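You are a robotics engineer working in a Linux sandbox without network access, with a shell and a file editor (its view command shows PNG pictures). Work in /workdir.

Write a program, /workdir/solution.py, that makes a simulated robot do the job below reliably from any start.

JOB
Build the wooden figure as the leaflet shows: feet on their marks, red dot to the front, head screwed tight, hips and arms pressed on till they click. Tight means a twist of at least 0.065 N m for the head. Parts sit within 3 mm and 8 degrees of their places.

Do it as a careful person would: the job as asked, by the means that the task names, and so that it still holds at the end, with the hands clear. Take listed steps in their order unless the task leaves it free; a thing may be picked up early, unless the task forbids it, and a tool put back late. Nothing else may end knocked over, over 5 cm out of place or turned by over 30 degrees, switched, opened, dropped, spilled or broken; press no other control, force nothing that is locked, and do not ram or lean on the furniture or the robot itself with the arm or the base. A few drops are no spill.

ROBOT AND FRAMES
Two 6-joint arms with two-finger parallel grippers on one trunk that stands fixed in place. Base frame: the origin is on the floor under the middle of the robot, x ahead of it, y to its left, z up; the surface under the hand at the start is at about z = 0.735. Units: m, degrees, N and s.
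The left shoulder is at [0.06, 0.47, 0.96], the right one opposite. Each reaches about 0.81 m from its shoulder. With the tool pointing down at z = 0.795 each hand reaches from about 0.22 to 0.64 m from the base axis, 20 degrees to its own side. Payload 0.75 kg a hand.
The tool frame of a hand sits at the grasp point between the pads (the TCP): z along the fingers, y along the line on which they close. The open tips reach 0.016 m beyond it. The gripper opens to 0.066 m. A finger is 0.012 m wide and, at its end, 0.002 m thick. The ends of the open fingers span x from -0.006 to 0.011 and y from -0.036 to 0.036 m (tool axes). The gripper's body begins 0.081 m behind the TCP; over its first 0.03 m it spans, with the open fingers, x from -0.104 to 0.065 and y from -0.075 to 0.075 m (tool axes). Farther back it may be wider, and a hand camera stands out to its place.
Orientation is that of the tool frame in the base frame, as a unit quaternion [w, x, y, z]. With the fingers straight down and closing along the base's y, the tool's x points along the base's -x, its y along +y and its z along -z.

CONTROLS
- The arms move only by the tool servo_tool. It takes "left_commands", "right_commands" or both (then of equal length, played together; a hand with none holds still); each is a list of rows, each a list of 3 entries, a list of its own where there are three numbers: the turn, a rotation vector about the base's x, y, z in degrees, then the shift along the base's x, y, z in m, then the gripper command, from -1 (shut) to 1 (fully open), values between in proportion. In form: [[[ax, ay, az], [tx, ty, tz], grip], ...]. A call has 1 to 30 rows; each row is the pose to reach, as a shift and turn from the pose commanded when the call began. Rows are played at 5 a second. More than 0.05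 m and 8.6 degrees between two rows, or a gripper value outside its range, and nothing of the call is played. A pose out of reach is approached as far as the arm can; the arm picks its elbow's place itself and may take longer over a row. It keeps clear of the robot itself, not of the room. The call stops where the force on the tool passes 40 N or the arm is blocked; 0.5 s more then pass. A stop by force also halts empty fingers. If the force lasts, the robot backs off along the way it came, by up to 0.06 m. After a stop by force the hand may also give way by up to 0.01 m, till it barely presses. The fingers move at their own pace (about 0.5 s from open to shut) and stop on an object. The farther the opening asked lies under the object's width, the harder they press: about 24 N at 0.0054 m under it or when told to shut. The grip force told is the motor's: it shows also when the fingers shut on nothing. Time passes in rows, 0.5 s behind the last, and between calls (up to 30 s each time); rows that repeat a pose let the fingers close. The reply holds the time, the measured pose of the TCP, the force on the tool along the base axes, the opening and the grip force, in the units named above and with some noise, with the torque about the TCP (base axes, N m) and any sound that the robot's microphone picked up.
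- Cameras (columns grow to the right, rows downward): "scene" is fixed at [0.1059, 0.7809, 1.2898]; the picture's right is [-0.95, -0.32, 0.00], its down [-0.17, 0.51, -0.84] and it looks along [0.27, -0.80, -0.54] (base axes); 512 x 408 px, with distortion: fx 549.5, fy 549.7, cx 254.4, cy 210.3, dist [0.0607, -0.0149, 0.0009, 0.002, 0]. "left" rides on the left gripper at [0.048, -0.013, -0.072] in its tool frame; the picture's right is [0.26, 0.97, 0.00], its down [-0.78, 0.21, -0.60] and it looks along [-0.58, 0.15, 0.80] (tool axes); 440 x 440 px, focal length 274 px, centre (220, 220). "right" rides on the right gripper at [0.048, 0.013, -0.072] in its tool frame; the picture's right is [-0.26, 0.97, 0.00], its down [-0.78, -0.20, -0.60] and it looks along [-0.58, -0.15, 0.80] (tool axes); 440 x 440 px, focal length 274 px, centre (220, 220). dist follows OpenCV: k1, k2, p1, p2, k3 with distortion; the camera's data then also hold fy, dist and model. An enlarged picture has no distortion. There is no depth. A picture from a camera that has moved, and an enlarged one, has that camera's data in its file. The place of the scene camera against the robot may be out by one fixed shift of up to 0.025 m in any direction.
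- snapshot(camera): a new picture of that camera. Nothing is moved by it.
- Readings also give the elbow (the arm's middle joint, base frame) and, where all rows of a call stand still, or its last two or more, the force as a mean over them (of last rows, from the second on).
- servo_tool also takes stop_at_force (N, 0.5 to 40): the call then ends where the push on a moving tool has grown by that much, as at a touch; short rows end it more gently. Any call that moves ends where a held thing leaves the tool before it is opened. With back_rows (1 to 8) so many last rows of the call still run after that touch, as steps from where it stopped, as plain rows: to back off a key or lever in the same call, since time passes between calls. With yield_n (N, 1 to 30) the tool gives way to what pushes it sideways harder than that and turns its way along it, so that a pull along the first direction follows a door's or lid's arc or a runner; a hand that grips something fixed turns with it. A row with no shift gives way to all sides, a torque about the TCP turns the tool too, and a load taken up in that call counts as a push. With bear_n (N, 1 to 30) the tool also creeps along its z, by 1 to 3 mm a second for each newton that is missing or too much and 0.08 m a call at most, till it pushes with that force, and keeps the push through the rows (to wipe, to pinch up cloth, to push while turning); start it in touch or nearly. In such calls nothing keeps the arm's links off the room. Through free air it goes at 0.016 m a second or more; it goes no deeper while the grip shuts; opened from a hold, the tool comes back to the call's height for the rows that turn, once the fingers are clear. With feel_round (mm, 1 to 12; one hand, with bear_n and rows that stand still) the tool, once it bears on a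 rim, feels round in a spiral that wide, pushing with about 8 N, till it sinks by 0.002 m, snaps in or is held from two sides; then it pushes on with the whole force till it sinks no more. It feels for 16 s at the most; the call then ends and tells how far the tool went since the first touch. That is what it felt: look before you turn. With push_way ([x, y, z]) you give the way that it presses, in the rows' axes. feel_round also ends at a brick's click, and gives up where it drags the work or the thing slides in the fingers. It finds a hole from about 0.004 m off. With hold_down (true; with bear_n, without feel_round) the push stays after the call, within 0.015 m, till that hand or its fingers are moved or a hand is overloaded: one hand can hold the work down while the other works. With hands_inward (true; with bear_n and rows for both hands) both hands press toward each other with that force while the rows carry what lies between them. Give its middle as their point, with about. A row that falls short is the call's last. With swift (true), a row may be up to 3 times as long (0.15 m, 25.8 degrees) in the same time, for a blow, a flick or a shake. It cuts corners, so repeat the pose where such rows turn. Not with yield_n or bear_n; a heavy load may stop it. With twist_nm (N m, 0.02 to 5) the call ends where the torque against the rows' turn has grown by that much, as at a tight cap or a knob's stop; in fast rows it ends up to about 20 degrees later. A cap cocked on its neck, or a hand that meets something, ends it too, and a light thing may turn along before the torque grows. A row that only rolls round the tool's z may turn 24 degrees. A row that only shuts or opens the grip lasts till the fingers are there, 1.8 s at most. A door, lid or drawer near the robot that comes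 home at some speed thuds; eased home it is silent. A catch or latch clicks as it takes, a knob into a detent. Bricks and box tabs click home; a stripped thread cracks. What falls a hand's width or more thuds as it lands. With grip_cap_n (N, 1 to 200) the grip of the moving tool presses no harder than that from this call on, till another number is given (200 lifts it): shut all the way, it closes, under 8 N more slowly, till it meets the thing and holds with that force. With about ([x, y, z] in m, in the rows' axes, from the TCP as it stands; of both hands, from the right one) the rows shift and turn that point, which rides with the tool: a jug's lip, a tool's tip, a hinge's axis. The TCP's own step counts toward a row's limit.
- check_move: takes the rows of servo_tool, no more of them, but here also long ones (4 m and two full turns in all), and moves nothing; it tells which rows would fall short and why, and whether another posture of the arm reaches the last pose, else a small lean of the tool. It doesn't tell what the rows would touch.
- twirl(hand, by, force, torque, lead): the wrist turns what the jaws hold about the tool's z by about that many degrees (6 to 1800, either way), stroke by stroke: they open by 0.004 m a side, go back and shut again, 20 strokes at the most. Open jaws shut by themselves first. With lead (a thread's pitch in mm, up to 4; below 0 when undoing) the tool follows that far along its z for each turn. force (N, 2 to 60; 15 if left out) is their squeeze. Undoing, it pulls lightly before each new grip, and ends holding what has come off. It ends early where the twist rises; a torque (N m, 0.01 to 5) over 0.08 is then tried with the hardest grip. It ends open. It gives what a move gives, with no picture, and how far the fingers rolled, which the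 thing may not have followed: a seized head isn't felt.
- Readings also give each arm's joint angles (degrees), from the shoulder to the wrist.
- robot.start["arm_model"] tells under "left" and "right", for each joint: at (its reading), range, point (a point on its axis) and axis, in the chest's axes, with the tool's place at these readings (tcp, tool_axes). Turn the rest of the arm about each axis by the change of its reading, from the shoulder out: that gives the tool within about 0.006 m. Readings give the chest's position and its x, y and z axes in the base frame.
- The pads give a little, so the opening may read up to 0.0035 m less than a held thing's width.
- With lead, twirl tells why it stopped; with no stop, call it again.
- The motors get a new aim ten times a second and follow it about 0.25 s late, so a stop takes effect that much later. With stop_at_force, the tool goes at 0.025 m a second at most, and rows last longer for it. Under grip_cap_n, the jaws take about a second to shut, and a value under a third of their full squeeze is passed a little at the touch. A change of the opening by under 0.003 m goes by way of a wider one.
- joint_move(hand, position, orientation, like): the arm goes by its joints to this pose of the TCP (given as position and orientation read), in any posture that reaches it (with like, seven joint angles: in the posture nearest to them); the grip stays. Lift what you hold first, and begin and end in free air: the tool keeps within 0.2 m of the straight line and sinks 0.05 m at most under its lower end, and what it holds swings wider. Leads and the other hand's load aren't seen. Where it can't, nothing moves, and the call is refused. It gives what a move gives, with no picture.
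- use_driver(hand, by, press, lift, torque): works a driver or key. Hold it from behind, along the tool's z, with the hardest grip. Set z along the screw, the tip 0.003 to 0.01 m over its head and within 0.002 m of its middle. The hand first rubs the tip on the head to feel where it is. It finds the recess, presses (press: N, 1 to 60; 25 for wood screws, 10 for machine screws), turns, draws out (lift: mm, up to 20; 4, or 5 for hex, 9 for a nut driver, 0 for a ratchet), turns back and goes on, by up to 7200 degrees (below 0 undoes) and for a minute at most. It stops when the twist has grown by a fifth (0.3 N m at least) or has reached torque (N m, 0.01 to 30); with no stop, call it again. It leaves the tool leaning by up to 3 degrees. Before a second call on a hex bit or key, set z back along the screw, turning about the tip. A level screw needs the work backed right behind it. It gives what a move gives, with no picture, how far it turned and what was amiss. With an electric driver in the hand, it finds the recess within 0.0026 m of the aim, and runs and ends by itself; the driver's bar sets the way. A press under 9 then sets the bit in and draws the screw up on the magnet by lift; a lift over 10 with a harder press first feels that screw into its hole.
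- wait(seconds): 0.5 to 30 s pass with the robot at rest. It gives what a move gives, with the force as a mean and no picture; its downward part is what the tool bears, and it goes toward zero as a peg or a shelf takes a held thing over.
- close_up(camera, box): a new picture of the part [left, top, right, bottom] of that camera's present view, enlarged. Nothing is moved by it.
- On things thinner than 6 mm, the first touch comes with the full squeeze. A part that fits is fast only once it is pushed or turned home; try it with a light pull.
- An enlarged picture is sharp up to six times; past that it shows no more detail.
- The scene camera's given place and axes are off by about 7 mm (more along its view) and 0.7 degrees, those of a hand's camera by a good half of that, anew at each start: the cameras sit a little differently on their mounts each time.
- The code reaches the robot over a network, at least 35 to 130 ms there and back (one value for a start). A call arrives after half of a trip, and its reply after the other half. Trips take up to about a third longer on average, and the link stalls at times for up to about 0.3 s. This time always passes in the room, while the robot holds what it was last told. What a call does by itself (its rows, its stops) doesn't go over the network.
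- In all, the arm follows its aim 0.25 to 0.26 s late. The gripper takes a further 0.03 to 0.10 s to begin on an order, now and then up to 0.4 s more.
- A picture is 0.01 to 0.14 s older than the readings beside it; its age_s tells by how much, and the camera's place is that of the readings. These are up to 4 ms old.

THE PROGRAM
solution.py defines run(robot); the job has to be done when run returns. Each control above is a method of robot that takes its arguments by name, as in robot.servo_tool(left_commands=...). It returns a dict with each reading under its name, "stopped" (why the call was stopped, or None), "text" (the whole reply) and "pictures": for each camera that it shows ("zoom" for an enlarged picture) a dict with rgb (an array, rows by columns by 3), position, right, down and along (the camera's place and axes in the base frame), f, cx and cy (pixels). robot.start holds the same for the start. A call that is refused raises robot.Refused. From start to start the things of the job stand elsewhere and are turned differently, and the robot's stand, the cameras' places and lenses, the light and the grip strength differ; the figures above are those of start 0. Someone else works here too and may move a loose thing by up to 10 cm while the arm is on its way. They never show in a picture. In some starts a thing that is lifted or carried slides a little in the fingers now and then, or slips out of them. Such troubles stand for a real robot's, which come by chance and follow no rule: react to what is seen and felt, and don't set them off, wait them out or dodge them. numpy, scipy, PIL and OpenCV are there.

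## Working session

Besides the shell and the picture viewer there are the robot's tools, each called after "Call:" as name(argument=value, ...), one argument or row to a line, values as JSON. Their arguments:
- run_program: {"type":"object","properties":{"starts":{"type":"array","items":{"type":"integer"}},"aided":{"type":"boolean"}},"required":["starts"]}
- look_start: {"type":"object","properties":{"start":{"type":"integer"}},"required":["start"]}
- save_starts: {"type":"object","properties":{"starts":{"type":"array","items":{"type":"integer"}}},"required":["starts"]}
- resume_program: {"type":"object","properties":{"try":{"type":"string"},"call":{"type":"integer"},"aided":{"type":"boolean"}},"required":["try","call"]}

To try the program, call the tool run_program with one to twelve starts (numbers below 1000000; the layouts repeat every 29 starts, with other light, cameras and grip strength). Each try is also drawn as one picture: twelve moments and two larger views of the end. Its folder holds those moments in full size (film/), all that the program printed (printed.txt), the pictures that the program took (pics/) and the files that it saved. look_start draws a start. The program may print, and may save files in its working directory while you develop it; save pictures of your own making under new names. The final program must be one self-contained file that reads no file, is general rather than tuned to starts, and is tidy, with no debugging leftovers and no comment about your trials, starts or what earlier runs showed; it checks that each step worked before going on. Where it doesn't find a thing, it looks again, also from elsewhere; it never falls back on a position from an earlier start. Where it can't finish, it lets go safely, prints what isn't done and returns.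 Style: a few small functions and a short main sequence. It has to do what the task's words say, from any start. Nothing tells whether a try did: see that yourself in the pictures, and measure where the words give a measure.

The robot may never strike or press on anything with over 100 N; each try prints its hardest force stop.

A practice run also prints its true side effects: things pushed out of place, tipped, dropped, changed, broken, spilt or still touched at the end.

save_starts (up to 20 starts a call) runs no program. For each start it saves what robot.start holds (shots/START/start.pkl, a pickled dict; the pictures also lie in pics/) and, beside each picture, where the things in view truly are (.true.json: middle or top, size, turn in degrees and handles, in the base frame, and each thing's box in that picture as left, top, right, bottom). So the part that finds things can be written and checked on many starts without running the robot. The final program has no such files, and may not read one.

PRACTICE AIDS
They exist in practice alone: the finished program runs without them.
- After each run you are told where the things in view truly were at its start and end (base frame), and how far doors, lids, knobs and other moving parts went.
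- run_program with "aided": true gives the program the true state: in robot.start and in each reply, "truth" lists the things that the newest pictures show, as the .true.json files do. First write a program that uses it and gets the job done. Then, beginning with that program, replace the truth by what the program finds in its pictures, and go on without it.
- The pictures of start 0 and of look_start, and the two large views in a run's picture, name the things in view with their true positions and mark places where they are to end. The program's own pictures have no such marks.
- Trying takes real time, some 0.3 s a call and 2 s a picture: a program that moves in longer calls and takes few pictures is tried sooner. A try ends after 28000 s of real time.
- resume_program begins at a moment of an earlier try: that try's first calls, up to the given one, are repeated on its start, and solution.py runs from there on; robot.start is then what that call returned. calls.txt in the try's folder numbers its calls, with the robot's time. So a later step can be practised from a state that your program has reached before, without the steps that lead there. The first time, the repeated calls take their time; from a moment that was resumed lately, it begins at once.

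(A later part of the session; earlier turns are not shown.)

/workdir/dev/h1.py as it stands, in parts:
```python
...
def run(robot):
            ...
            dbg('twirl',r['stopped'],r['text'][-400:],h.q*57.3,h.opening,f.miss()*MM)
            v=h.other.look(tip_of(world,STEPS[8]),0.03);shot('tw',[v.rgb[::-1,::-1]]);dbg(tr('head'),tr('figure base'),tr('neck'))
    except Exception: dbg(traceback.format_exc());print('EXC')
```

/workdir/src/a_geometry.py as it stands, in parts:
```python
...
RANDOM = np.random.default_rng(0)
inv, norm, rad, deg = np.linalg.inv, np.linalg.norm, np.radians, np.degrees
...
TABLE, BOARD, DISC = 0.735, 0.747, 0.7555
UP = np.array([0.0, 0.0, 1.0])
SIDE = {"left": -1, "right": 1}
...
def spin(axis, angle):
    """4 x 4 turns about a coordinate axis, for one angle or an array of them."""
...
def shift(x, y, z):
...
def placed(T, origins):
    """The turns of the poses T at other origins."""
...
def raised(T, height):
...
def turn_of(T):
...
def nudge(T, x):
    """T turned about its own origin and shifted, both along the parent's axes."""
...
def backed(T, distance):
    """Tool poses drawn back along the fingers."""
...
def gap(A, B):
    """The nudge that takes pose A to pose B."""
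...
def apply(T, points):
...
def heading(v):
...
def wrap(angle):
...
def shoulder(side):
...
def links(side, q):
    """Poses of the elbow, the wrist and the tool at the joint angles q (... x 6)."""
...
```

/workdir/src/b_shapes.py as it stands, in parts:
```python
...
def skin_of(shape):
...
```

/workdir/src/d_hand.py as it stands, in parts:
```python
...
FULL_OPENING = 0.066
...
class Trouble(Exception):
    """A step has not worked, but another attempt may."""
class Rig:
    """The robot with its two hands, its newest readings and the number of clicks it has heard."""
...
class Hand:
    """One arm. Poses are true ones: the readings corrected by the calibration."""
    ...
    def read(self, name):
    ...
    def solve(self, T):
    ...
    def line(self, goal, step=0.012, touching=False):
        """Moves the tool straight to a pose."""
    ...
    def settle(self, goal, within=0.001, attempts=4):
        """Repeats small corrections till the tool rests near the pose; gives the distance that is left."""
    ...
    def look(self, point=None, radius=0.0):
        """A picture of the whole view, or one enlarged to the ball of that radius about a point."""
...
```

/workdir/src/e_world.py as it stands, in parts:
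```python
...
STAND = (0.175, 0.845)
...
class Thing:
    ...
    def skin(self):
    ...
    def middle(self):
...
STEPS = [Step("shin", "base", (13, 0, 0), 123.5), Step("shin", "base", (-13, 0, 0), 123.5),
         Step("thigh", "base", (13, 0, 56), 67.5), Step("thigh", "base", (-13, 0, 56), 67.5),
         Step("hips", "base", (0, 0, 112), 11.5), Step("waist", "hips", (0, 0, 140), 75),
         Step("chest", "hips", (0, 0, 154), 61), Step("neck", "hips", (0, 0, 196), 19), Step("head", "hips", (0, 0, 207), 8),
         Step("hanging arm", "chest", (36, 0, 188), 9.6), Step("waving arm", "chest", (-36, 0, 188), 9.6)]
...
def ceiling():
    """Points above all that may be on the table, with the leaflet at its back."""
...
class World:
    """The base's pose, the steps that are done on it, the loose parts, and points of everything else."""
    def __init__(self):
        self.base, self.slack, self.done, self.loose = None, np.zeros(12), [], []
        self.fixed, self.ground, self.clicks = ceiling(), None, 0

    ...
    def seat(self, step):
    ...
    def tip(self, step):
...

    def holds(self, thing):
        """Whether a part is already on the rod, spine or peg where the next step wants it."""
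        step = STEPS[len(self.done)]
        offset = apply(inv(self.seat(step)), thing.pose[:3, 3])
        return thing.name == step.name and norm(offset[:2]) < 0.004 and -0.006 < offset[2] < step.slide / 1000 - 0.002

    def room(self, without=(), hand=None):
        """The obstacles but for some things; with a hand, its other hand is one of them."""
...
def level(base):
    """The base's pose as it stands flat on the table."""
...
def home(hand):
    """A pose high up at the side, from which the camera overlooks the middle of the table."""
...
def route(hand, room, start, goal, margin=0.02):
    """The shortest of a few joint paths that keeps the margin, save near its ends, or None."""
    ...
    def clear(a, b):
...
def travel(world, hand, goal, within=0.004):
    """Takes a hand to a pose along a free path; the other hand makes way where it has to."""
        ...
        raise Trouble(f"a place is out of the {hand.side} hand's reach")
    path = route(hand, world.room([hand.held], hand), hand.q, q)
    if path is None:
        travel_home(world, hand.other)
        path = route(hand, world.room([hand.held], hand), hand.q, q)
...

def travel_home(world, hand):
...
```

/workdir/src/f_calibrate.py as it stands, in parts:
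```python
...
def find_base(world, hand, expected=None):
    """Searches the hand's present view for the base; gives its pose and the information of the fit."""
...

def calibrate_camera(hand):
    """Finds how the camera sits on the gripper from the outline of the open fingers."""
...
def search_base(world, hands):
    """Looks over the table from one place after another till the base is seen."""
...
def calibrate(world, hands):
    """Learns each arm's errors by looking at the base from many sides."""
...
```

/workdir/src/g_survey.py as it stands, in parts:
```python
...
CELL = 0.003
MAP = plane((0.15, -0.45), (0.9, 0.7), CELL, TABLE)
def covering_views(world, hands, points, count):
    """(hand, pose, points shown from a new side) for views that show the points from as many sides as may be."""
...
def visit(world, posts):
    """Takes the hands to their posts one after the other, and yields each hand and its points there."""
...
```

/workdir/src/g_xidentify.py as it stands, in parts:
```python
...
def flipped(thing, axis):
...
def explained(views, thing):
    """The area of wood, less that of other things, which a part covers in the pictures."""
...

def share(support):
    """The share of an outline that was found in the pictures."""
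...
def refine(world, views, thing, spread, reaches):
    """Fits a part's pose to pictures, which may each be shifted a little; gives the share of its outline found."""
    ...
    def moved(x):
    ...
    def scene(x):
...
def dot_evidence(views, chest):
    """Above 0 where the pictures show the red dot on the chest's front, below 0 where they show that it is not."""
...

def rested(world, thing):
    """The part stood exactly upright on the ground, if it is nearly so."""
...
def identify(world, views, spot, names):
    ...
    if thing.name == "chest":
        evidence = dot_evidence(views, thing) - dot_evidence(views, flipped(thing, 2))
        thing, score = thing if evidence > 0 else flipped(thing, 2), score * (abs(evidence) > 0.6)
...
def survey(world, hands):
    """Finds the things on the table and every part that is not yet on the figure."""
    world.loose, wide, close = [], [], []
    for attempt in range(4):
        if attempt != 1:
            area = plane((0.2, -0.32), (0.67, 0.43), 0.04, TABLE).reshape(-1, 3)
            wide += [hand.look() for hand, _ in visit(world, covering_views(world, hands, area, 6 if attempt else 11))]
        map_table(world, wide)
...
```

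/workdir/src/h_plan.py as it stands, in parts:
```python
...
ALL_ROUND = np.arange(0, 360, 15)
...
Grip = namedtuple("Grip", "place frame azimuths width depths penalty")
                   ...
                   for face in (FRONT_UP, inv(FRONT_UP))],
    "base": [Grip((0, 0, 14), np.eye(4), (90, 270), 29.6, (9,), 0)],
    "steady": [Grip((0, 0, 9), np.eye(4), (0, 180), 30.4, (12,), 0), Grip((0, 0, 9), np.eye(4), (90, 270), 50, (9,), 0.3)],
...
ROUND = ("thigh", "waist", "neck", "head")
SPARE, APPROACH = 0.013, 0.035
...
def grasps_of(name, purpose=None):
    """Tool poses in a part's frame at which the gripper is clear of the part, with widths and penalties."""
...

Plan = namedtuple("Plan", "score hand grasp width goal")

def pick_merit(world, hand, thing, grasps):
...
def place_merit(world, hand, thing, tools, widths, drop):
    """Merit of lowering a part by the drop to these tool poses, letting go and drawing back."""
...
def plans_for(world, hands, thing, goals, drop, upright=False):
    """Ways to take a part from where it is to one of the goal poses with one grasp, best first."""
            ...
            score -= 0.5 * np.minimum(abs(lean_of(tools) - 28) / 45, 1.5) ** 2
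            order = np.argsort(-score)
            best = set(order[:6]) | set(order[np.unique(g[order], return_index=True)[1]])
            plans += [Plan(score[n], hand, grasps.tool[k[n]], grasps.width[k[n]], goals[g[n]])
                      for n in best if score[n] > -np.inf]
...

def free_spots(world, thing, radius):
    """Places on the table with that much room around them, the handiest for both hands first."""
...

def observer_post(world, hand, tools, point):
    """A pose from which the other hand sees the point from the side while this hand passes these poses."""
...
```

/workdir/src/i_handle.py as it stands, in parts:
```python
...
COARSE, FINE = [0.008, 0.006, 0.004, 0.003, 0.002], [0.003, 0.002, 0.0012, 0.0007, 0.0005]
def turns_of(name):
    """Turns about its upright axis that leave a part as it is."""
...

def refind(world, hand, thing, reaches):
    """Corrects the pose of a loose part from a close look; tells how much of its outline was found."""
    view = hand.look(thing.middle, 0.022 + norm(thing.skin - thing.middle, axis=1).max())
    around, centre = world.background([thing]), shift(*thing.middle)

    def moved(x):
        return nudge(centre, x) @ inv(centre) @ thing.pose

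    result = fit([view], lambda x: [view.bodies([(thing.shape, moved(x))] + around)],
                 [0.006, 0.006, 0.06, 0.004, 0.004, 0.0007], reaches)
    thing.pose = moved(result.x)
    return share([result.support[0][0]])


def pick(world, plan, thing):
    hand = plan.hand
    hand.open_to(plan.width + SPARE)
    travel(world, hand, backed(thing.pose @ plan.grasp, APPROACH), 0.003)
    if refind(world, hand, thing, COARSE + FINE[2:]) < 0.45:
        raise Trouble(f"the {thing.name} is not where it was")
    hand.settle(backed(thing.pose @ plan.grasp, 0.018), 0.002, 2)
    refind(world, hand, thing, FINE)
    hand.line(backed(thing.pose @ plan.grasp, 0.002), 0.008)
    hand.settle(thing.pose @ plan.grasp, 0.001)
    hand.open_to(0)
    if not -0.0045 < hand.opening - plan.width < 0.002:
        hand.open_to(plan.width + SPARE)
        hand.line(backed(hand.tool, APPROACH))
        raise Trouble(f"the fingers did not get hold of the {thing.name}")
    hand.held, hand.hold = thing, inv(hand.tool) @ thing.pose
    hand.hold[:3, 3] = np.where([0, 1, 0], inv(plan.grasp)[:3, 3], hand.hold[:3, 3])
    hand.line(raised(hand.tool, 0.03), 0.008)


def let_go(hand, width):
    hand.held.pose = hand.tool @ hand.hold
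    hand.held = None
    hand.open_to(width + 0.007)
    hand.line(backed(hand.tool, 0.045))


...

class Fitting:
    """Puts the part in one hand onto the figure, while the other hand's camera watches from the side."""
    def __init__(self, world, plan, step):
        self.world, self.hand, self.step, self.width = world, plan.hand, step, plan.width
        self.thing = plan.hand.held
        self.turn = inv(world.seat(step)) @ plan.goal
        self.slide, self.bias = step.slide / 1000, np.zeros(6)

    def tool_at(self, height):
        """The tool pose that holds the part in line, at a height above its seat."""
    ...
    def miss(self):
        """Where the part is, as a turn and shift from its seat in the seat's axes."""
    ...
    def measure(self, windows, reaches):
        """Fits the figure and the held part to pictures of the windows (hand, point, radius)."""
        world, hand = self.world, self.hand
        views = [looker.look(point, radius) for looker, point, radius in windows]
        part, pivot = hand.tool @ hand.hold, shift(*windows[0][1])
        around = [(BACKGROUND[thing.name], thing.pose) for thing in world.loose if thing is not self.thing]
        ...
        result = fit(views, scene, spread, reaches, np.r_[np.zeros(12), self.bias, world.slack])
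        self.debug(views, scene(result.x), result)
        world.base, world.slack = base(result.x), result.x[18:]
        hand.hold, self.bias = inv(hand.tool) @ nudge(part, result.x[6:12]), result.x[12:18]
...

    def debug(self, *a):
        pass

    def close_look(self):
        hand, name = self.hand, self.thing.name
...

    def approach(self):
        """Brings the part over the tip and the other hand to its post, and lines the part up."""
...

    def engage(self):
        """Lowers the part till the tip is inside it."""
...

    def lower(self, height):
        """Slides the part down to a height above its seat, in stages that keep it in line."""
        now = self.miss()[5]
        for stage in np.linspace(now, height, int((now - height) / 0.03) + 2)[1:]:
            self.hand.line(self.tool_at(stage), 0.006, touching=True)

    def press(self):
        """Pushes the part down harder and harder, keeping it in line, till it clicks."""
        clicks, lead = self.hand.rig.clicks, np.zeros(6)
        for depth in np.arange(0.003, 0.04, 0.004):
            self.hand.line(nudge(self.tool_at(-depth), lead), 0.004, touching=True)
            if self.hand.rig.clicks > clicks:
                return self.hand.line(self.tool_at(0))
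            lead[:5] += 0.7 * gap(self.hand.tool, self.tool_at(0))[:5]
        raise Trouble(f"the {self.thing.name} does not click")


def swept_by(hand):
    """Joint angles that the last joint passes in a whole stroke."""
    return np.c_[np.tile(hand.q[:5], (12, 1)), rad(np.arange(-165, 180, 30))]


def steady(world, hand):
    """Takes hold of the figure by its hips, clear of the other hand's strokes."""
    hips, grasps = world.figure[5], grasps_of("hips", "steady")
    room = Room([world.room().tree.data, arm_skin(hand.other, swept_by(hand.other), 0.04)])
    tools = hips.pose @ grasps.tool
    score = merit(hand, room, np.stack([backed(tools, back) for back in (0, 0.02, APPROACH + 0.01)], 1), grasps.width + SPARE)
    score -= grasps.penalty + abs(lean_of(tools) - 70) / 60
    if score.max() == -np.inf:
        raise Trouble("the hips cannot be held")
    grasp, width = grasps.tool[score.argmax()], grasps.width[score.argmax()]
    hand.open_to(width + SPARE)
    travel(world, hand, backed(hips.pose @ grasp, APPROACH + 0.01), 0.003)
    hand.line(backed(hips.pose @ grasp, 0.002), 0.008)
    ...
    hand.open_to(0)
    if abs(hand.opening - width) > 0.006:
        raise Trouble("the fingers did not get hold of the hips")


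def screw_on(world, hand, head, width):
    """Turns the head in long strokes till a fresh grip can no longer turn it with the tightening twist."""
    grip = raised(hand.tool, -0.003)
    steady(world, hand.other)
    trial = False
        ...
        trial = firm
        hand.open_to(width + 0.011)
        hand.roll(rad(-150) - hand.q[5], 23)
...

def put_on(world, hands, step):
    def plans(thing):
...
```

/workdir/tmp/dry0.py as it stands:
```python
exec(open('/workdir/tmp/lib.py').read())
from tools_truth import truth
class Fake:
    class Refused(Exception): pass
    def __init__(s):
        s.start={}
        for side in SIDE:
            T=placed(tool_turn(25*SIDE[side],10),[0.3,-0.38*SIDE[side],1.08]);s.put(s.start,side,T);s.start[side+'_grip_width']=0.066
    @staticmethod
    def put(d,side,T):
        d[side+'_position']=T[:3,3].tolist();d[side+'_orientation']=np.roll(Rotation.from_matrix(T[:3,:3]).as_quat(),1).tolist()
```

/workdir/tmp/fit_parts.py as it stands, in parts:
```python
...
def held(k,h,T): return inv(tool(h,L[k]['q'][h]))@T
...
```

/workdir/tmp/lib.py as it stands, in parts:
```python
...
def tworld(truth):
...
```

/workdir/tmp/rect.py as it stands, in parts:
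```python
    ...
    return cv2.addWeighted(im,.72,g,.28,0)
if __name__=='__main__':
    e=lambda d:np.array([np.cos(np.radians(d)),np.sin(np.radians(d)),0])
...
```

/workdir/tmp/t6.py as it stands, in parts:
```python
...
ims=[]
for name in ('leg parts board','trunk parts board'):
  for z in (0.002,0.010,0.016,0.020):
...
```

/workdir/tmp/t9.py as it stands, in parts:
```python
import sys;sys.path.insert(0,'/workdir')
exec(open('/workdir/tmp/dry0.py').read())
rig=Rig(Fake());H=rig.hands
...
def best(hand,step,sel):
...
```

```bash
cd /workdir; python3 - <<'EOF'
def sub(path,a,b,n=1):
    s=open(path).read();assert s.count(a)>=1,(path,a);open(path,'w').write(s.replace(a,b) if n==0 else s.replace(a,b,n))
s=open('src/h_plan.py').read()
i,j=s.index('def free_spots'),s.index('def observer_post')
s=s[:i]+'''def free_spots(world, thing, radius, worth):
    """Places on the bare table with that much room around them, ranked by the room and by worth(places)."""
    spots, points = MAP[::2, ::2].reshape(-1, 3), world.room([thing]).tree.data
    edge = ndimage.distance_transform_edt(world.ground == TABLE)[::2, ::2].ravel() * CELL
    low, tall = (cKDTree(points[points[:, 2] > TABLE + height, :2]).query(spots[:, :2])[0] for height in (-0.01, 0.12))
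    spare = np.min([low, edge, spots[:, 0] - STAND[0]], 0) - radius
    score, chosen = np.minimum(spare, 0.04) + 0.5 * np.minimum(tall - radius, 0.13) + worth(spots), []
    for k in np.argsort(-np.where(spare > 0.005, score, -9))[:(spare > 0.005).sum()]:
        if len(chosen) < 8 and all(norm(spots[k] - spot) > 0.03 for spot in chosen):
            chosen.append(spots[k])
    return chosen


def reaches_to(places):
    """The level distances of places from the nearer and from the farther shoulder."""
    return np.sort([norm((places - shoulder(side))[..., :2], axis=-1) for side in SIDE], 0)


def resting_poses(world, thing):
    """Sets of poses at free spots, turned every way, in which a part stands upright or lies as it did."""
    rests = [] if thing.name.endswith("arm") else [np.eye(4)]
    for rest in rests + [placed(thing.pose, np.zeros(3))] * int(thing.pose[2, 2] < 0.99):
        points = apply(rest, skin_of(thing.shape))
        rest = shift(*-(points.min(0) + points.max(0))[:2] / 2, -points[:, 2].min()) @ rest
        radius = norm(apply(rest, skin_of(thing.shape))[:, :2], axis=1).max()
        for spot in free_spots(world, thing, radius, lambda p: -0.3 * np.maximum(reaches_to(p)[1], 0.56) + np.minimum(p[:, 0], 0.27)):
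            yield shift(*spot) @ spin(2, rad(ALL_ROUND[::2])) @ rest


def relay_plans(world, hands, thing, onward):
    """Ways to put a part elsewhere on the table, scored also by the plans that onward() then finds."""
    found, pose = [], thing.pose
    for goals in list(resting_poses(world, thing)):
        plans = plans_for(world, hands, thing, goals, 0.01)
        for plan in plans[:1] if thing.name in ROUND and goals[0, 2, 2] > 0.99 else plans[::2][:8]:
            thing.pose = plan.goal
            found += [plan._replace(score=min(plan.score, after.score)) for after in onward()[:1]]
            thing.pose = pose
        if any(plan.score > 3.5 for plan in found):
            break
    return found


def handiness(places, fronts=(-1, 0)):
    """How well both hands can work on a figure that stands at these places and faces these ways; 0 at best."""
    near, far = reaches_to(places)
    askew = np.arccos(np.clip(-np.asarray(fronts)[..., 0], -1, 1))
    return -np.maximum(near - 0.505, 0) / 0.01 - np.maximum(far - 0.56, 0) / 0.08 - askew / rad(35)


def base_plans(world, hands, base):
    """Ways to make the base's pose a good deal handier, scored also by that."""
    spots = free_spots(world, base, 0.062, lambda places: 0.04 * handiness(places))[:5] + [base.pose[:3, 3]]
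    goals = np.array([shift(*spot[:2], DISC) @ spin(2, rad(90 + turn))
                      for spot in spots for turn in (0, -15, 15, -45, 45, -90, 90, -135, 135)])
    gains = handiness(goals[:, :3, 3], goals[:, :2, 1]) - handiness(base.pose[:3, 3], base.pose[:2, 1])
    return [plan._replace(score=plan.score + 1.5 * handiness(plan.goal[:3, 3], plan.goal[:2, 1]))
            for plan in plans_for(world, hands, base, goals[gains > 0.6], 0.01)]


'''+s[j:]
s=s.replace('Plan = namedtuple("Plan", "score hand grasp width goal")','Plan = namedtuple("Plan", "score hand thing grasp width goal")')
s=s.replace('Plan(score[n], hand, grasps','Plan(score[n], hand, thing, grasps')
s=s.replace('''            order = np.argsort(-score)
''','''            score -= 0.1 * upright * hand.solve(tools)[0][:, 5]
            order = np.argsort(-score)
''')
s=s.replace('''"base": [Grip((0, 0, 14), np.eye(4), (90, 270), 29.6, (9,), 0)],''','''"base": [Grip((0, 0, z), np.eye(4), (90, 270), 29.6, (9,), 0) for z in (40, 70, 100)],''')
open('src/h_plan.py','w').write(s)

s=open('src/i_handle.py').read()
i,j=s.index('def share('),s.index('class Fitting')
s=s[:i]+'''def refind(world, hand, thing, reaches):
    """Corrects the pose of a loose part from a close look; tells how much of its outline was found."""
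    view = hand.look(thing.middle, 0.022 + norm(thing.skin - thing.middle, axis=1).max())
    tilt = 0.006 if thing.pose[2, 2] > 0.9999 else 0.025
    return refine(world, [view], thing, [tilt, tilt, 0.06, 0.004, 0.004, 0.0007], reaches)


def pick(world, plan):
    """Takes hold of a part, and lifts it unless it is on the figure."""
    hand, thing = plan.hand, plan.thing
    travel_home(world, hand.other)
    hand.open_to(plan.width + SPARE)
    travel(world, hand, backed(thing.pose @ plan.grasp, APPROACH), 0.003)
    if refind(world, hand, thing, COARSE + FINE[2:]) < 0.36:
        raise Trouble(f"the {thing.name} is not where it was")
    hand.settle(backed(thing.pose @ plan.grasp, 0.018), 0.002, 2)
    refind(world, hand, thing, FINE)
    hand.line(backed(thing.pose @ plan.grasp, 0.002), 0.008)
    hand.settle(thing.pose @ plan.grasp, 0.001)
    hand.open_to(0)
    if not -0.0045 < hand.opening - plan.width < 0.002:
        raise Trouble(f"the fingers did not get hold of the {thing.name}")
    hand.held, hand.hold = thing, inv(hand.tool) @ thing.pose
    hand.hold[:3, 3] = np.where([0, 1, 0], inv(plan.grasp)[:3, 3], hand.hold[:3, 3])
    if not world.holds(thing.name, thing.pose):
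        hand.line(raised(hand.tool, 0.03), 0.008)


def let_go(hand):
    if hand.held:
        hand.held.pose, hand.held = hand.tool @ hand.hold, None
    hand.open_to(hand.opening + 0.009)
    hand.line(backed(hand.tool, 0.045))


def set_down(world, hand, goal):
    """Puts the held thing on the table at the goal pose."""
    thing, tool = hand.held, goal @ inv(hand.hold)
    travel(world, hand, raised(tool, 0.02), 0.002)
    hand.settle(raised(tool, 0.004), 0.0015, 2)
    hand.line(raised(tool, -0.002), 0.003, touching=True)
    let_go(hand)
    thing.pose = placed(goal, np.r_[thing.pose[:2, 3], goal[2, 3]])


def best_of(world, plans, task):
    """The best plan, or after setbacks one of the better ones."""
    if not plans:
        raise Trouble(f"there is no way to {task}")
    return max(plans, key=lambda plan: plan.score + 0.3 * min(world.setbacks, 4) * RANDOM.random())


def shift_base(world, hands):
    """Takes the bare base by its rods and sets it where both hands work well, facing the robot."""
    base = Thing("base", world.base)
    world.base, world.loose = None, world.loose + [base]
    try:
        for _ in range(3):
            plans = base_plans(world, hands, base)
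            if plans:
                plan = best_of(world, plans, "move the base")
                pick(world, plan)
                set_down(world, plan.hand, plan.goal)
    finally:
        world.base = level(world.loose.pop().pose)


def fetch(world, hands, step):
    """Takes a part for the step with a grasp that serves to put it on, if need be after moving it over."""
    things = [thing for thing in world.loose if thing.name == step.name]
    placed_on = [thing for thing in things if world.holds(thing.name, thing.pose)]
    goals = world.seat(step) @ turns_of(step.name)
    if placed_on:
        things, goals = placed_on, goals[[norm(turn_of(goals @ inv(placed_on[0].pose)), axis=1).argmin()]]

    def plans(thing):
        return plans_for(world, hands, thing, goals, step.slide / 1000 * (not placed_on), step.name == "head")

    if not placed_on and not any(map(plans, things)):
        relays = [plan for thing in things for plan in relay_plans(world, hands, thing, lambda: plans(thing))]
        plan = best_of(world, relays, f"bring the {step.name} to the figure")
        pick(world, plan)
        set_down(world, plan.hand, plan.goal)
    plan = best_of(world, [plan for thing in things for plan in plans(thing)], f"put the {step.name} on")
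    pick(world, plan)
    return plan


'''+s[j:s.index('def put_on')].rstrip()+'\n'
s=s.replace('''        self.world, self.hand, self.step, self.width = world, plan.hand, step, plan.width
        self.thing = plan.hand.held
        self.turn = inv(world.seat(step)) @ plan.goal
        self.slide, self.bias = step.slide / 1000, np.zeros(6)
''','''        self.world, self.hand, self.thing, self.step = world, plan.hand, plan.thing, step
        self.turn, self.slide = inv(world.seat(step)) @ plan.goal, step.slide / 1000
        self.bias, self.post, self.views = np.zeros(6), None, []
''')
s=s.replace('''        self.debug(views, scene(result.x), result)
''','')
s=s.replace('''    def debug(self, *a):
        pass

''','')
s=s.replace('''        views = [looker.look(point, radius) for looker, point, radius in windows]
''','''        self.views = views = [looker.look(point, radius) for looker, point, radius in windows]
''')
i,j=s.index('    def approach(self)'),s.index('    def engage(self)')
s=s[:i]+'''    def watch(self):
        """Brings the other hand to its post, and takes the measure of the figure and the part."""
        world, hand, seated = self.world, self.hand, self.tool_at(0)
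        passes = np.array([hand.tool, self.tool_at(self.slide / 2), seated, backed(seated, 0.045)])
        self.post = observer_post(world, hand, passes, world.tip(self.step))
        travel(world, hand.other, self.post, 0.01)
        centre = (world.tip(self.step) + world.base[:3, 3]) / 2
        part, figure = self.measure([(looker, centre + 0.01 * UP, 0.07 + 0.7 * (centre[2] - DISC))
                                     for looker in (hand, hand.other)], COARSE)
        if part < 0.3 or figure < 0.3:
            raise Trouble("the figure or the held part is not where it should be")
        self.close_look()

    def approach(self):
        """Brings the part over the tip and lines it up."""
        world, hand = self.world, self.hand
        confirm_base(world, hand.other)
        travel(world, hand, self.tool_at(self.slide + 0.016), 0.003)
        self.watch()
        if self.thing.name == "chest" and dot_balance(self.views, Thing("chest", hand.tool @ hand.hold)) < -0.6:
            raise Trouble("the red dot is not at the front")
        hand.settle(self.tool_at(self.slide + 0.006), 0.0015, 2)

'''+s[j:]
i,j=s.index('    def lower(self'),s.index('def swept_by')
s=s[:i]+'''    def lower(self, height):
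        """Slides the part down to a height above its seat, in stages; where it sticks, it is lined up anew."""
        for _ in range(14):
            stage = max(self.miss()[5] - 0.025, height)
            self.hand.line(self.tool_at(stage), 0.006, touching=True)
            if self.miss()[5] > max(stage, 0) + 0.005:
                self.hand.line(self.tool_at(self.miss()[5] + 0.003))
                self.close_look()
                self.hand.settle(self.tool_at(self.miss()[5]), 0.0008, 2)
            elif stage == height:
                return
        raise Trouble(f"the {self.thing.name} does not slide down")

    def press(self):
        """Pushes the part down harder and harder, keeping it in line, till it has clicked."""
        lead = np.zeros(6)
        for depth in np.arange(0.003, 0.04, 0.004):
            self.hand.line(nudge(self.tool_at(-depth), lead), 0.004, touching=True)
            if self.hand.rig.clicks > self.world.clicks:
                return self.hand.line(self.tool_at(0))
            lead[:5] += 0.7 * gap(self.hand.tool, self.tool_at(0))[:5]
        raise Trouble(f"the {self.thing.name} does not click")

    def check(self):
        """Looks whether the part, now let go, sits in its place."""
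        travel(self.world, self.hand.other, self.post, 0.01)
        self.hand.hold = inv(self.hand.tool) @ self.thing.pose
        found, _ = self.close_look()
        self.thing.pose, miss = self.hand.tool @ self.hand.hold, self.miss()
        if found < 0.3 or norm(miss[3:]) > 0.0028 or abs(miss[2]) > rad(5.5):
            raise Trouble(f"the {self.thing.name} does not sit in its place")


'''+s[j:]
s=s.replace('def screw_on(world, hand, head, width):','def screw_on(world, hand):')
s=s.replace('''    grip = raised(hand.tool, -0.003)
''','''    grip, width = raised(hand.tool, -0.003), hand.opening
''')
s=s.replace('hand.open_to(width + 0.011)','hand.open_to(width + 0.013)').replace('''        if abs(hand.opening - width) > 0.006:
            raise Trouble("the head is''','''        if abs(hand.opening - width) > 0.004:
            raise Trouble("the head is''')
open('src/i_handle.py','w').write(s)

sub('src/e_world.py','''    def holds(self, thing):
        """Whether a part is already on the rod, spine or peg where the next step wants it."""
        step = STEPS[len(self.done)]
        offset = apply(inv(self.seat(step)), thing.pose[:3, 3])
        return thing.name == step.name and norm(offset[:2]) < 0.004 and -0.006 < offset[2] < step.slide / 1000 - 0.002
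''','''    def holds(self, name, pose):
        """Whether a part at this pose is on the rod, spine or peg where the next step wants it."""
        step = STEPS[len(self.done)]
        offset = apply(inv(self.seat(step)), pose[:3, 3]) if name == step.name else np.ones(3)
        return norm(offset[:2]) < 0.004 and -0.006 < offset[2] < step.slide / 1000 - 0.002
''')
sub('src/e_world.py','self.fixed, self.ground, self.clicks = ceiling(), None, 0','self.fixed, self.ground, self.clicks, self.setbacks = ceiling(), None, 0, 0')
sub('src/e_world.py','''    path = route(hand, world.room([hand.held], hand), hand.q, q)
    if path is None:
        travel_home''','''    if norm(gap(hand.tool, goal) * [0.05, 0.05, 0.05, 1, 1, 1]) < within:
        return
    path = route(hand, world.room([hand.held], hand), hand.q, q)
    if path is None:
        travel_home''')
sub('src/f_calibrate.py','''def calibrate_camera(''','''def confirm_base(world, hand):
    """Makes sure from afar that the base has not been moved."""
    found = find_base(world, hand, world.base[:3, 3])
    if found and (norm(gap(world.base, found[0])[3:5]) > 0.015 or abs(found[0][:3, 0] @ world.base[:3, 1]) > 0.17):
        raise Trouble("the base has been moved")


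def calibrate_camera(''')
sub('src/g_xidentify.py','''def rested(''','''def dot_balance(views, chest):
    return dot_evidence(views, chest) - dot_evidence(views, flipped(chest, 2))


def rested(''')
sub('src/g_xidentify.py','evidence = dot_evidence(views, thing) - dot_evidence(views, flipped(thing, 2))','evidence = dot_balance(views, thing)')
sub('src/g_xidentify.py','''    world.loose, wide, close = [], [], []
    for attempt in range(4):
        if attempt != 1:
''','''    wide, close = [], []
    for attempt in range(4):
        if attempt != 1:
            world.fixed = ceiling()
''')
open('src/g_xidentify.py','a').write('''

def inspect(world, hands):
    """Finds the figure anew, and the next step's part too if that is already on it."""
    step, sightings, views = STEPS[len(world.done)], [], []
    world.fixed, world.loose = ceiling(), []
    afar = next(filter(None, (find_base(world, hand, world.base[:3, 3]) for hand in hands)), None)
    world.base = level((afar or search_base(world, hands)[1])[0])
    world.loose = [Thing(step.name, world.seat(step))]
    points = np.array([world.base[:3, 3], world.loose[0].middle])
    for hand, _ in visit(world, covering_views(world, hands, points, 5)):
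        sightings += [found[0] for found in [find_base(world, hand, points[0])] if found]
        views.append(hand.look(points[1], 0.075))
    if sightings:
        world.base = level(min(sightings, key=lambda a: sum(norm(a - b) for b in sightings)))
    world.loose, turns = [], spin(2, rad(np.arange(0, 360, {"shin": 20, "chest": 90}.get(step.name, 360))))
    found = {thing: refine(world, views, thing, [0.01, 0.01, 0.2, 0.001, 0.001, 0.004], [0.005, 0.003, 0.002, 0.001, 0.0007])
             for height in (0.002, 0.041)[:1 + (step.name == "chest")]
             for thing in (Thing(step.name, raised(world.seat(step) @ turn, height)) for turn in turns)}
    thing = max(found, key=lambda thing: found[thing] + 0.05 * (step.name == "chest") * dot_balance(views, thing))
    if found[thing] > 0.4 and explained(views, thing) > 0:
        world.loose = [thing]
''')
open('src/j_main.py','w').write('''

# ---------------------------------------------------------------- the job

def carry_out(world, hands, step):
    """Does one step of the leaflet, and checks it."""
    fitting = Fitting(world, fetch(world, hands, step), step)
    hand = fitting.hand
    if world.holds(step.name, fitting.thing.pose):
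        fitting.watch()
    else:
        fitting.approach()
        fitting.engage()
    if step.name == "head":
        screw_on(world, hand)
    else:
        fitting.lower(0.003)
        fitting.close_look()
        fitting.press() if step.name in ("hips", "hanging arm", "waving arm") else fitting.lower(-0.004)
    let_go(hand)
    if step.name == "head":
        let_go(hand.other)
    fitting.check()
    world.loose.remove(fitting.thing)
    world.done.append(step)
    world.base, world.clicks, world.setbacks = level(world.base), hand.rig.clicks, 0


def put_away(world, hand):
    """Sets the held thing down at a free spot, or else where it came from."""
    thing = hand.held
    hand.line(raised(hand.tool, 0.012))
    goals = np.concatenate([thing.pose[None]] + list(resting_poses(world, thing) if thing.name != "base" else []))
    tools = goals @ inv(hand.hold)
    score = place_merit(world, hand, thing, tools, np.full(len(goals), hand.opening + 0.003), 0.01)
    set_down(world, hand, goals[np.argmax(score + goals[:, 2, 2] - 0.02 * np.arange(len(goals)))])


def clear_hands(world, hands):
    """Lets go of everything safely, and takes the hands out of the way."""
    for hand in hands:
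        if hand.held and hand.opening > 0.0015 and not world.holds(hand.held.name, hand.tool @ hand.hold):
            put_away(world, hand)
        elif hand.held or hand.grip == -1:
            let_go(hand)
    for hand in sorted(hands, key=lambda hand: -hand.tool[2, 3]):
        travel_home(world, hand)


def build(world, hands):
    """Looks over the table and does all the steps that are left."""
    if world.base is None:
        calibrate(world, hands)
    else:
        inspect(world, hands)
    survey(world, hands)
    if not world.done and not any(world.holds(thing.name, thing.pose) for thing in world.loose):
        shift_base(world, hands)
    for step in STEPS[len(world.done):]:
        carry_out(world, hands, step)


def run(robot):
    rig, world = Rig(robot), World()
    while world.setbacks < 6 and world.done != STEPS:
        for task in (build, clear_hands):
            try:
                task(world, rig.hands)
            except (Trouble, ValueError, IndexError) as trouble:
                print("Setback:", trouble)
                world.setbacks += 1
    left = [step.name for step in STEPS[len(world.done):]]
    print("Not done: " + ", ".join(left) if left else "The figure is built.")
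''')
EOF
cat > tmp/dry.py <<'EOF'
import sys,time;sys.path.insert(0,'/workdir')
exec(open('/workdir/tmp/dry0.py').read())
def play(self,path,touching=False):
    if len(path): Fake.put(self.rig.readings,self.side,links(self.side,path[-1])[2]);self.command=self.reading
Hand.play=play
W=[0]
def open_to(self,width,**k):
    self.grip=float(np.clip(2*width/FULL_OPENING-1,-1,1));self.rig.readings[self.side+'_grip_width']=min(width,.066) if width>0 else max(self.opening-SPARE-0.002,.003)
Hand.open_to=open_to
def roll(self,angle,step,**k):
    q=self.q;q[5]+=angle;play(self,[q]);return {'stopped':'torque'}
Hand.roll=roll
Fitting.measure=lambda *a:(1,1)
Fitting.press=lambda s:s.hand.line(s.tool_at(0))
Fitting.check=lambda s:travel(s.world,s.hand.other,s.post,0.01)
refind=lambda *a:1
confirm_base=lambda *a:0
dot_balance=lambda *a:1
OUT=[]
_pick=pick
def pick(world,plan):
    t=plan.thing;on=world.base is not None and norm(plan.goal[:2,3]-world.base[:2,3])<0.05
    OUT.append(f"{t.name[:3]}{'' if on else '>'}{plan.hand.side[0].upper()}{plan.score:.1f}"+(f"({plan.goal[0,3]:.2f},{plan.goal[1,3]:.2f},{deg(wrap(heading(plan.goal[:,0])-np.pi/2)):.0f} n{reaches_to(plan.goal[:3,3])[0]:.3f})" if t.name=='base' else ''));_pick(world,plan)
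def setup(s):
    T=truth(s)
    if not any(t['name']=='leaflet' for t in T):
        b=[t for t in T if t['name']=='trunk parts board'][0];T.append(dict(name='leaflet',centre=[b['centre'][0]+.22,b['centre'][1]+.15,0],yaw=-90))
    w=tworld(T);b=[t for t in T if t['name']=='figure base'][0];w.base=shift(*b['centre'][:2],DISC)@spin(2,rad(b['yaw']+180))
    for t in w.loose: t.pose=raised(t.pose,max(0,TABLE-t.skin[:,2].min()))
    w.ground=np.where(MAP[...,1]>min(t.middle[1] for t in w.loose)-0.03,TABLE,np.nan)
    return w
if __name__=='__main__':
  for s in [int(a) for a in sys.argv[1:]] or range(29):
    rig=Rig(Fake());H=rig.hands;w=setup(s);OUT.clear();t0=time.time()
    OUT.append('n%.3f'%reaches_to(w.base[:3,3])[0])
    try:
        shift_base(w,H)
        for step in STEPS:
            if not any(t.name==step.name for t in w.loose): w.done.append(step);OUT.append('-');continue
            try: carry_out(w,H,step)
            except Trouble as e:
                OUT.append(f'!!{step.name}: {e}!!');w.loose.remove([t for t in w.loose if t.name==step.name][0]);w.done.append(step)
                for h in H: h.held=None;play(h,[h.solve(home(h))[0]])
        w.done=w.done[:];clear_hands(w,H)
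    except Trouble as e: OUT.append(f'!!{e}!!')
    print(s,'%.0fs'%(time.time()-t0),' '.join(OUT),flush=True)
EOF
(python3 tmp/dry.py $(seq 0 2 28) > tmp/d0.txt 2>&1 & python3 tmp/dry.py $(seq 1 2 28) > tmp/d1.txt 2>&1; wait); sort -n tmp/d0.txt tmp/d1.txt
```

```text
0 23s n0.431 bas>L4.0(0.25,0.10,0 n0.420) shiL4.3 shiL3.9 thiL4.8 thiL4.8 hipR3.0 !!hips: there is no free path for the right hand!! waiL4.4 cheL4.7 necR4.0 hea>R4.6 heaL4.6 hanL2.9 !!waving arm: there is no way to bring the waving arm to the figure!!
1 21s n0.487 bas>L4.3(0.33,0.05,0 n0.501) shiL4.7 shiL4.2 thiL4.8 thiL3.3 hipR4.5 waiR4.4 cheR4.4 necL4.2 hea>R4.5 heaL4.5 hanL3.0 wavR3.7
2 22s n0.524 bas>L4.7(0.26,0.03,0 n0.482) shiL4.7 shiL4.1 thiL4.8 thiL4.8 hipR4.2 waiR4.5 cheR4.7 necL4.2 hea>R4.5 heaL4.9 hanL3.0 wavR3.7
3 36s n0.447 bas>L4.3(0.27,0.07,0 n0.450) shiL4.7 shi>L1.8 shiR4.7 thiL4.8 thiL4.8 hipL4.5 !!hips: there is no free path for the left hand!! !!waist: there is no way to bring the waist to the figure!! cheR4.1 - hea>R4.2 heaL5.0 hanL3.0 !!waving arm: there is no way to bring the waving arm to the figure!!
4 38s n0.585 bas>L4.7(0.25,0.01,0 n0.502) shiL4.5 shi>L3.9 shiL4.5 thiL4.8 thiL4.8 hipR4.5 waiL4.6 cheL4.5 necR4.2 heaR5.0 hanL3.0 wavL2.2
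5 20s n0.427 bas>L4.6(0.26,0.06,0 n0.455) shiL4.7 shiL4.4 thiL4.8 thiL4.8 hipR4.4 waiL4.6 !!chest: there is no way to bring the chest to the figure!! necR4.1 hea>L4.5 heaL5.0 hanL3.0 wavR3.7
6 28s n0.504 bas>L4.7(0.25,-0.01,0 n0.497) shiL4.2 shi>L4.3 shiR4.7 thiL4.8 thiL4.7 hipR4.5 !!hips: there is no free path for the right hand!! waiR4.1 cheL4.0 necR3.4 heaR5.0 hanL3.0 wavL2.0
7 27s n0.536 bas>L3.4(0.37,0.08,0 n0.501) shiL4.7 shiL4.5 thiL4.8 thiL4.8 hipR4.4 waiR4.1 cheL4.7 necR3.0 hea>R4.8 heaL5.0 hanL3.0 wavR3.7
8 19s n0.549 bas>R4.5(0.25,-0.07,0 n0.439) shiL4.5 shiL3.3 thiL4.8 thiR4.7 hipR4.5 !!hips: there is no free path for the right hand!! waiL4.4 cheR4.6 necR3.7 heaR4.9 hanL3.0 wavR3.4
9 19s n0.556 bas>R4.7(0.25,-0.06,0 n0.450) shiL4.7 shiR4.1 thiL4.8 thiL4.8 hipR4.5 !!hips: there is no free path for the right hand!! waiR4.1 cheR4.0 necR3.5 heaR5.0 hanL3.0 wavL1.1
10 20s n0.404 bas>L3.8(0.25,0.11,0 n0.410) shiL4.7 shiL4.2 thiL4.8 thiL4.8 hipR4.5 waiR4.4 cheL4.7 necL4.2 hea>R4.0 heaL4.0 hanL3.0 !!waving arm: there is no way to bring the waving arm to the figure!!
11 33s n0.543 bas>L3.6(0.25,0.12,0 n0.396) shiL4.7 shi>L4.3 shiR4.7 thiL4.8 thiR4.5 hipR3.1 waiR4.3 cheR1.3 necR3.0 hea>R4.7 heaL4.7 han>L3.0 hanL3.0 wavR3.7
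12 21s n0.499 shiL4.7 shiL4.2 thiL4.8 thiL4.8 !!hips: there is no way to bring the hips to the figure!! waiR4.3 !!chest: there is no way to bring the chest to the figure!! necL3.8 hea>R4.8 heaL4.8 hanL3.0 wavR3.5
13 24s n0.624 bas>L4.5(0.29,0.03,0 n0.498) shiL4.7 shiL4.3 thiL4.8 thiL4.8 hipR4.0 waiL3.9 cheL4.7 necR4.1 hea>R4.4 heaL4.4 hanL3.0 wavR3.6
14 23s n0.556 bas>L3.7(0.36,0.07,0 n0.503) shiL4.5 shiL4.2 thiR4.8 thiL4.8 hipR4.5 waiL4.5 cheR4.7 necR3.7 hea>R4.8 heaL5.0 han>L3.0 hanL3.0 wavR3.7
15 23s n0.579 bas>L4.7(0.28,0.04,0 n0.487) shiL4.5 shi>L4.7 shiR4.7 thiL4.8 thiR3.8 hipL3.4 waiR3.0 cheR4.1 necR4.1 hea>R4.3 heaL4.3 hanL2.6 wavR3.7
16 19s n0.499 bas>L4.7(0.25,-0.04,0 n0.472) shiL4.5 shiL3.8 thiL4.8 thiL4.3 hipR4.4 waiL4.6 che>L3.9 cheL4.7 necL4.0 heaR4.5 hanL3.0 wavR3.6
17 22s n0.549 bas>L4.7(0.29,0.02,0 n0.504) shiL4.7 shi>L4.2 shiL4.5 thiL4.8 thiL4.7 hipR4.5 waiR4.1 cheR4.7 necL3.6 hea>R4.2 heaL4.2 hanL3.0 wavR3.7
18 17s n0.562 bas>L1.6(0.25,0.23,0 n0.300) shiL4.7 shiL4.3 thiL4.8 thiL4.8 !!hips: there is no way to bring the hips to the figure!! waiL4.6 cheL3.9 necL4.2 hea>R4.8 heaL5.0 !!hanging arm: there is no way to bring the hanging arm to the figure!! wavL3.1
19 54s n0.559 bas>R4.1(0.34,-0.05,0 n0.503) shi>L3.8 shiL3.8 !!shin: there is no way to bring the shin to the figure!! thiL4.8 thiL4.8 hipR4.1 waiR4.1 cheR4.0 necR4.2 heaR5.0 hanL3.0 wavR3.4
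20 18s n0.507 bas>L4.7(0.26,0.04,0 n0.477) shiL4.5 shiL4.5 thiL4.8 thiL4.8 hipR4.5 waiL4.6 cheL4.7 necR4.1 hea>R4.6 heaL4.7 hanL3.0 wavR3.0
21 14s n0.626 bas>L4.7(0.26,0.05,0 n0.469) shiL4.2 shiR4.5 thiR4.8 thiL4.5 hipR4.5 !!hips: there is no free path for the right hand!! waiR4.6 cheR4.7 necR3.7 hea>R4.1 heaL4.1 hanL2.8 wavR2.9
22 17s n0.499 bas>L4.7(0.25,-0.02,0 n0.491) shiL4.5 shiR3.9 thiL4.8 thiL4.8 hipR4.5 !!hips: there is no free path for the right hand!! waiR4.6 cheR4.7 necL4.0 heaR5.0 hanL3.0 wavR2.5
23 20s n0.554 bas>R4.1(0.32,-0.07,0 n0.479) shiR4.7 shiR4.2 thiL4.8 thiL4.8 hipL4.1 waiR4.6 cheR4.7 necL4.0 heaR5.0 hanL3.0 wavR3.6
24 18s n0.515 bas>R4.7(0.26,-0.05,0 n0.466) shiL4.7 shiL4.1 thiR4.8 thiL4.8 hipR4.5 waiL4.0 cheR4.7 necR4.1 heaR5.0 hanL3.0 wavR3.7
25 27s n0.534 bas>L4.3(0.30,0.06,0 n0.475) shiL4.7 shiL4.1 thiL4.8 thiL4.8 hipR4.5 !!hips: there is no free path for the right hand!! waiR4.3 cheL3.6 necR4.0 hea>R4.2 heaL4.2 han>L3.0 hanL3.0 wavR3.7
26 22s n0.498 bas>L4.5(0.30,0.05,0 n0.485) shiL4.5 shiL4.2 thiL4.8 thiL4.8 hipR4.5 !!hips: there is no free path for the right hand!! waiR3.9 cheL4.1 necR4.0 hea>R4.4 heaL4.4 hanL3.0 wavR3.7
27 23s n0.562 bas>L4.7(0.25,-0.01,0 n0.497) shiL4.7 shiL4.2 thiL4.8 thiL4.8 hipR4.5 waiR4.6 cheR3.5 necR3.7 heaR5.0 hanL3.0 !!waving arm: there is no way to bring the waving arm to the figure!!
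28 13s n0.538 bas>L4.7(0.29,-0.03,0 n0.496) shiL4.5 shiR3.0 thiL4.8 thiL4.8 hipR4.5 waiR4.6 cheR4.6 necR4.0 heaR5.0 hanL2.7 -
```

```bash
cd /workdir; python3 - <<'EOF'
def sub(path,a,b,n=1):
    s=open(path).read();assert s.count(a)>=1,(path,a);open(path,'w').write(s.replace(a,b) if n==0 else s.replace(a,b,n))
sub('src/h_plan.py','''    return -np.maximum(near - 0.505, 0) / 0.01 - np.maximum(far - 0.56, 0) / 0.08 - askew / rad(35)''','''    flaws = (near - 0.505) / 0.01, (far - 0.6) / 0.06, (0.3 - places[..., 0]) / 0.05, askew / rad(35) - 0.2
    return -sum(np.maximum(flaw, 0) for flaw in flaws)''')
EOF
cat > tmp/t10.py <<'EOF'
import sys,traceback
src=open('/workdir/tmp/dry.py').read().split("if __name__")[0];exec(src)
for s,n in ((0,10),(27,10),(10,10),(3,5),(5,6),(12,4),(12,6),(18,4),(18,9),(19,0)):
    rig=Rig(Fake());H=rig.hands;w=setup(s);shift_base(w,H);step=STEPS[n]
    w.done=STEPS[:n];w.loose=[t for t in w.loose if t.name in [x.name for x in STEPS[n:]]]
    for t in [t for t in w.loose if t.name==step.name]:
        g=grasps_of(t.name);print(s,t.name,t.middle,'z',t.pose[:3,2],'base',w.base[:2,3])
        for h in H:
            p=pick_merit(w,h,t,g);ok=p>-np.inf
            q=place_merit(w,h,t,w.seat(step)@g.tool,g.width,step.slide/1000)
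            print('   ',h.side,'pick',ok.sum(),p.max(),'place',(q>-np.inf).sum(),q.max(),'both',(p+q).max())
for s in (8,22):
    rig=Rig(Fake());H=rig.hands;w=setup(s);shift_base(w,H)
    try:
        for step in STEPS[:5]: carry_out(w,H,step)
    except Trouble: print(OUT[-1],traceback.format_exc()[-900:])
EOF
python3 tmp/t10.py
```

```text
0 waving arm [ 0.25 -0.03  0.74] z [ 0.67 -0.74  0.  ] base [0.29 0.09]
    left pick 0 -inf place 16 2.3682954169568693 both -inf
    right pick 0 -inf place 22 2.427862765643476 both -inf
27 waving arm [ 0.32 -0.08  0.74] z [ 0.82 -0.57  0.  ] base [0.39 0.09]
    left pick 3 1.963844845682275 place 13 2.368295416956858 both 4.0400933296472115
    right pick 3 2.3222446349405446 place 17 2.3861625237188098 both 4.654339600331554
10 waving arm [ 0.26 -0.01  0.74] z [ 0.48 -0.87  0.  ] base [0.31 0.1 ]
    left pick 0 -inf place 16 2.3682954169568573 both -inf
    right pick 0 -inf place 20 2.4278627656434804 both -inf
3 waist [0.53 0.01 0.74] z [-0. -0. -1.] base [0.3  0.08]
    left pick 0 -inf place 282 2.3866636452046404 both -inf
    right pick 0 -inf place 113 2.313448400110565 both -inf
5 chest [0.52 0.03 0.75] z [ 0.99 -0.    0.16] base [0.33 0.14]
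    left pick 0 -inf place 31 2.5 both -inf
    right pick 0 -inf place 10 2.5 both -inf
12 hips [ 0.64 -0.15  0.75] z [ 0.96  0.22 -0.14] base [0.37 0.08]
    left pick 0 -inf place 99 2.5 both -inf
    right pick 0 -inf place 57 2.5 both -inf
12 chest [ 0.57 -0.02  0.75] z [0.9  0.4  0.16] base [0.37 0.08]
    left pick 0 -inf place 27 2.5 both -inf
    right pick 0 -inf place 18 2.5 both -inf
18 hips [ 0.59 -0.13  0.78] z [-0.7   0.21  0.68] base [0.43 0.11]
    left pick 0 -inf place 91 2.5 both -inf
    right pick 0 -inf place 30 2.5 both -inf
18 hanging arm [0.3  0.2  0.74] z [-0.16 -0.99  0.  ] base [0.43 0.11]
    left pick 19 2.3228887828690334 place 3 1.550741286504718 both 3.8736300693737515
    right pick 2 1.2410614029819498 place 0 -inf both -inf
19 shin [0.45 0.06 0.75] z [-0.79  0.62  0.03] base [ 0.34 -0.05]
    left pick 8 1.5488804033517518 place 179 2.5 both -inf
    right pick 0 -inf place 172 2.5 both -inf
19 shin [0.38 0.07 0.75] z [-0.66  0.75  0.03] base [ 0.34 -0.05]
    left pick 1 1.887933716526155 place 188 2.5 both -inf
    right pick 0 -inf place 172 2.5 both -inf
```

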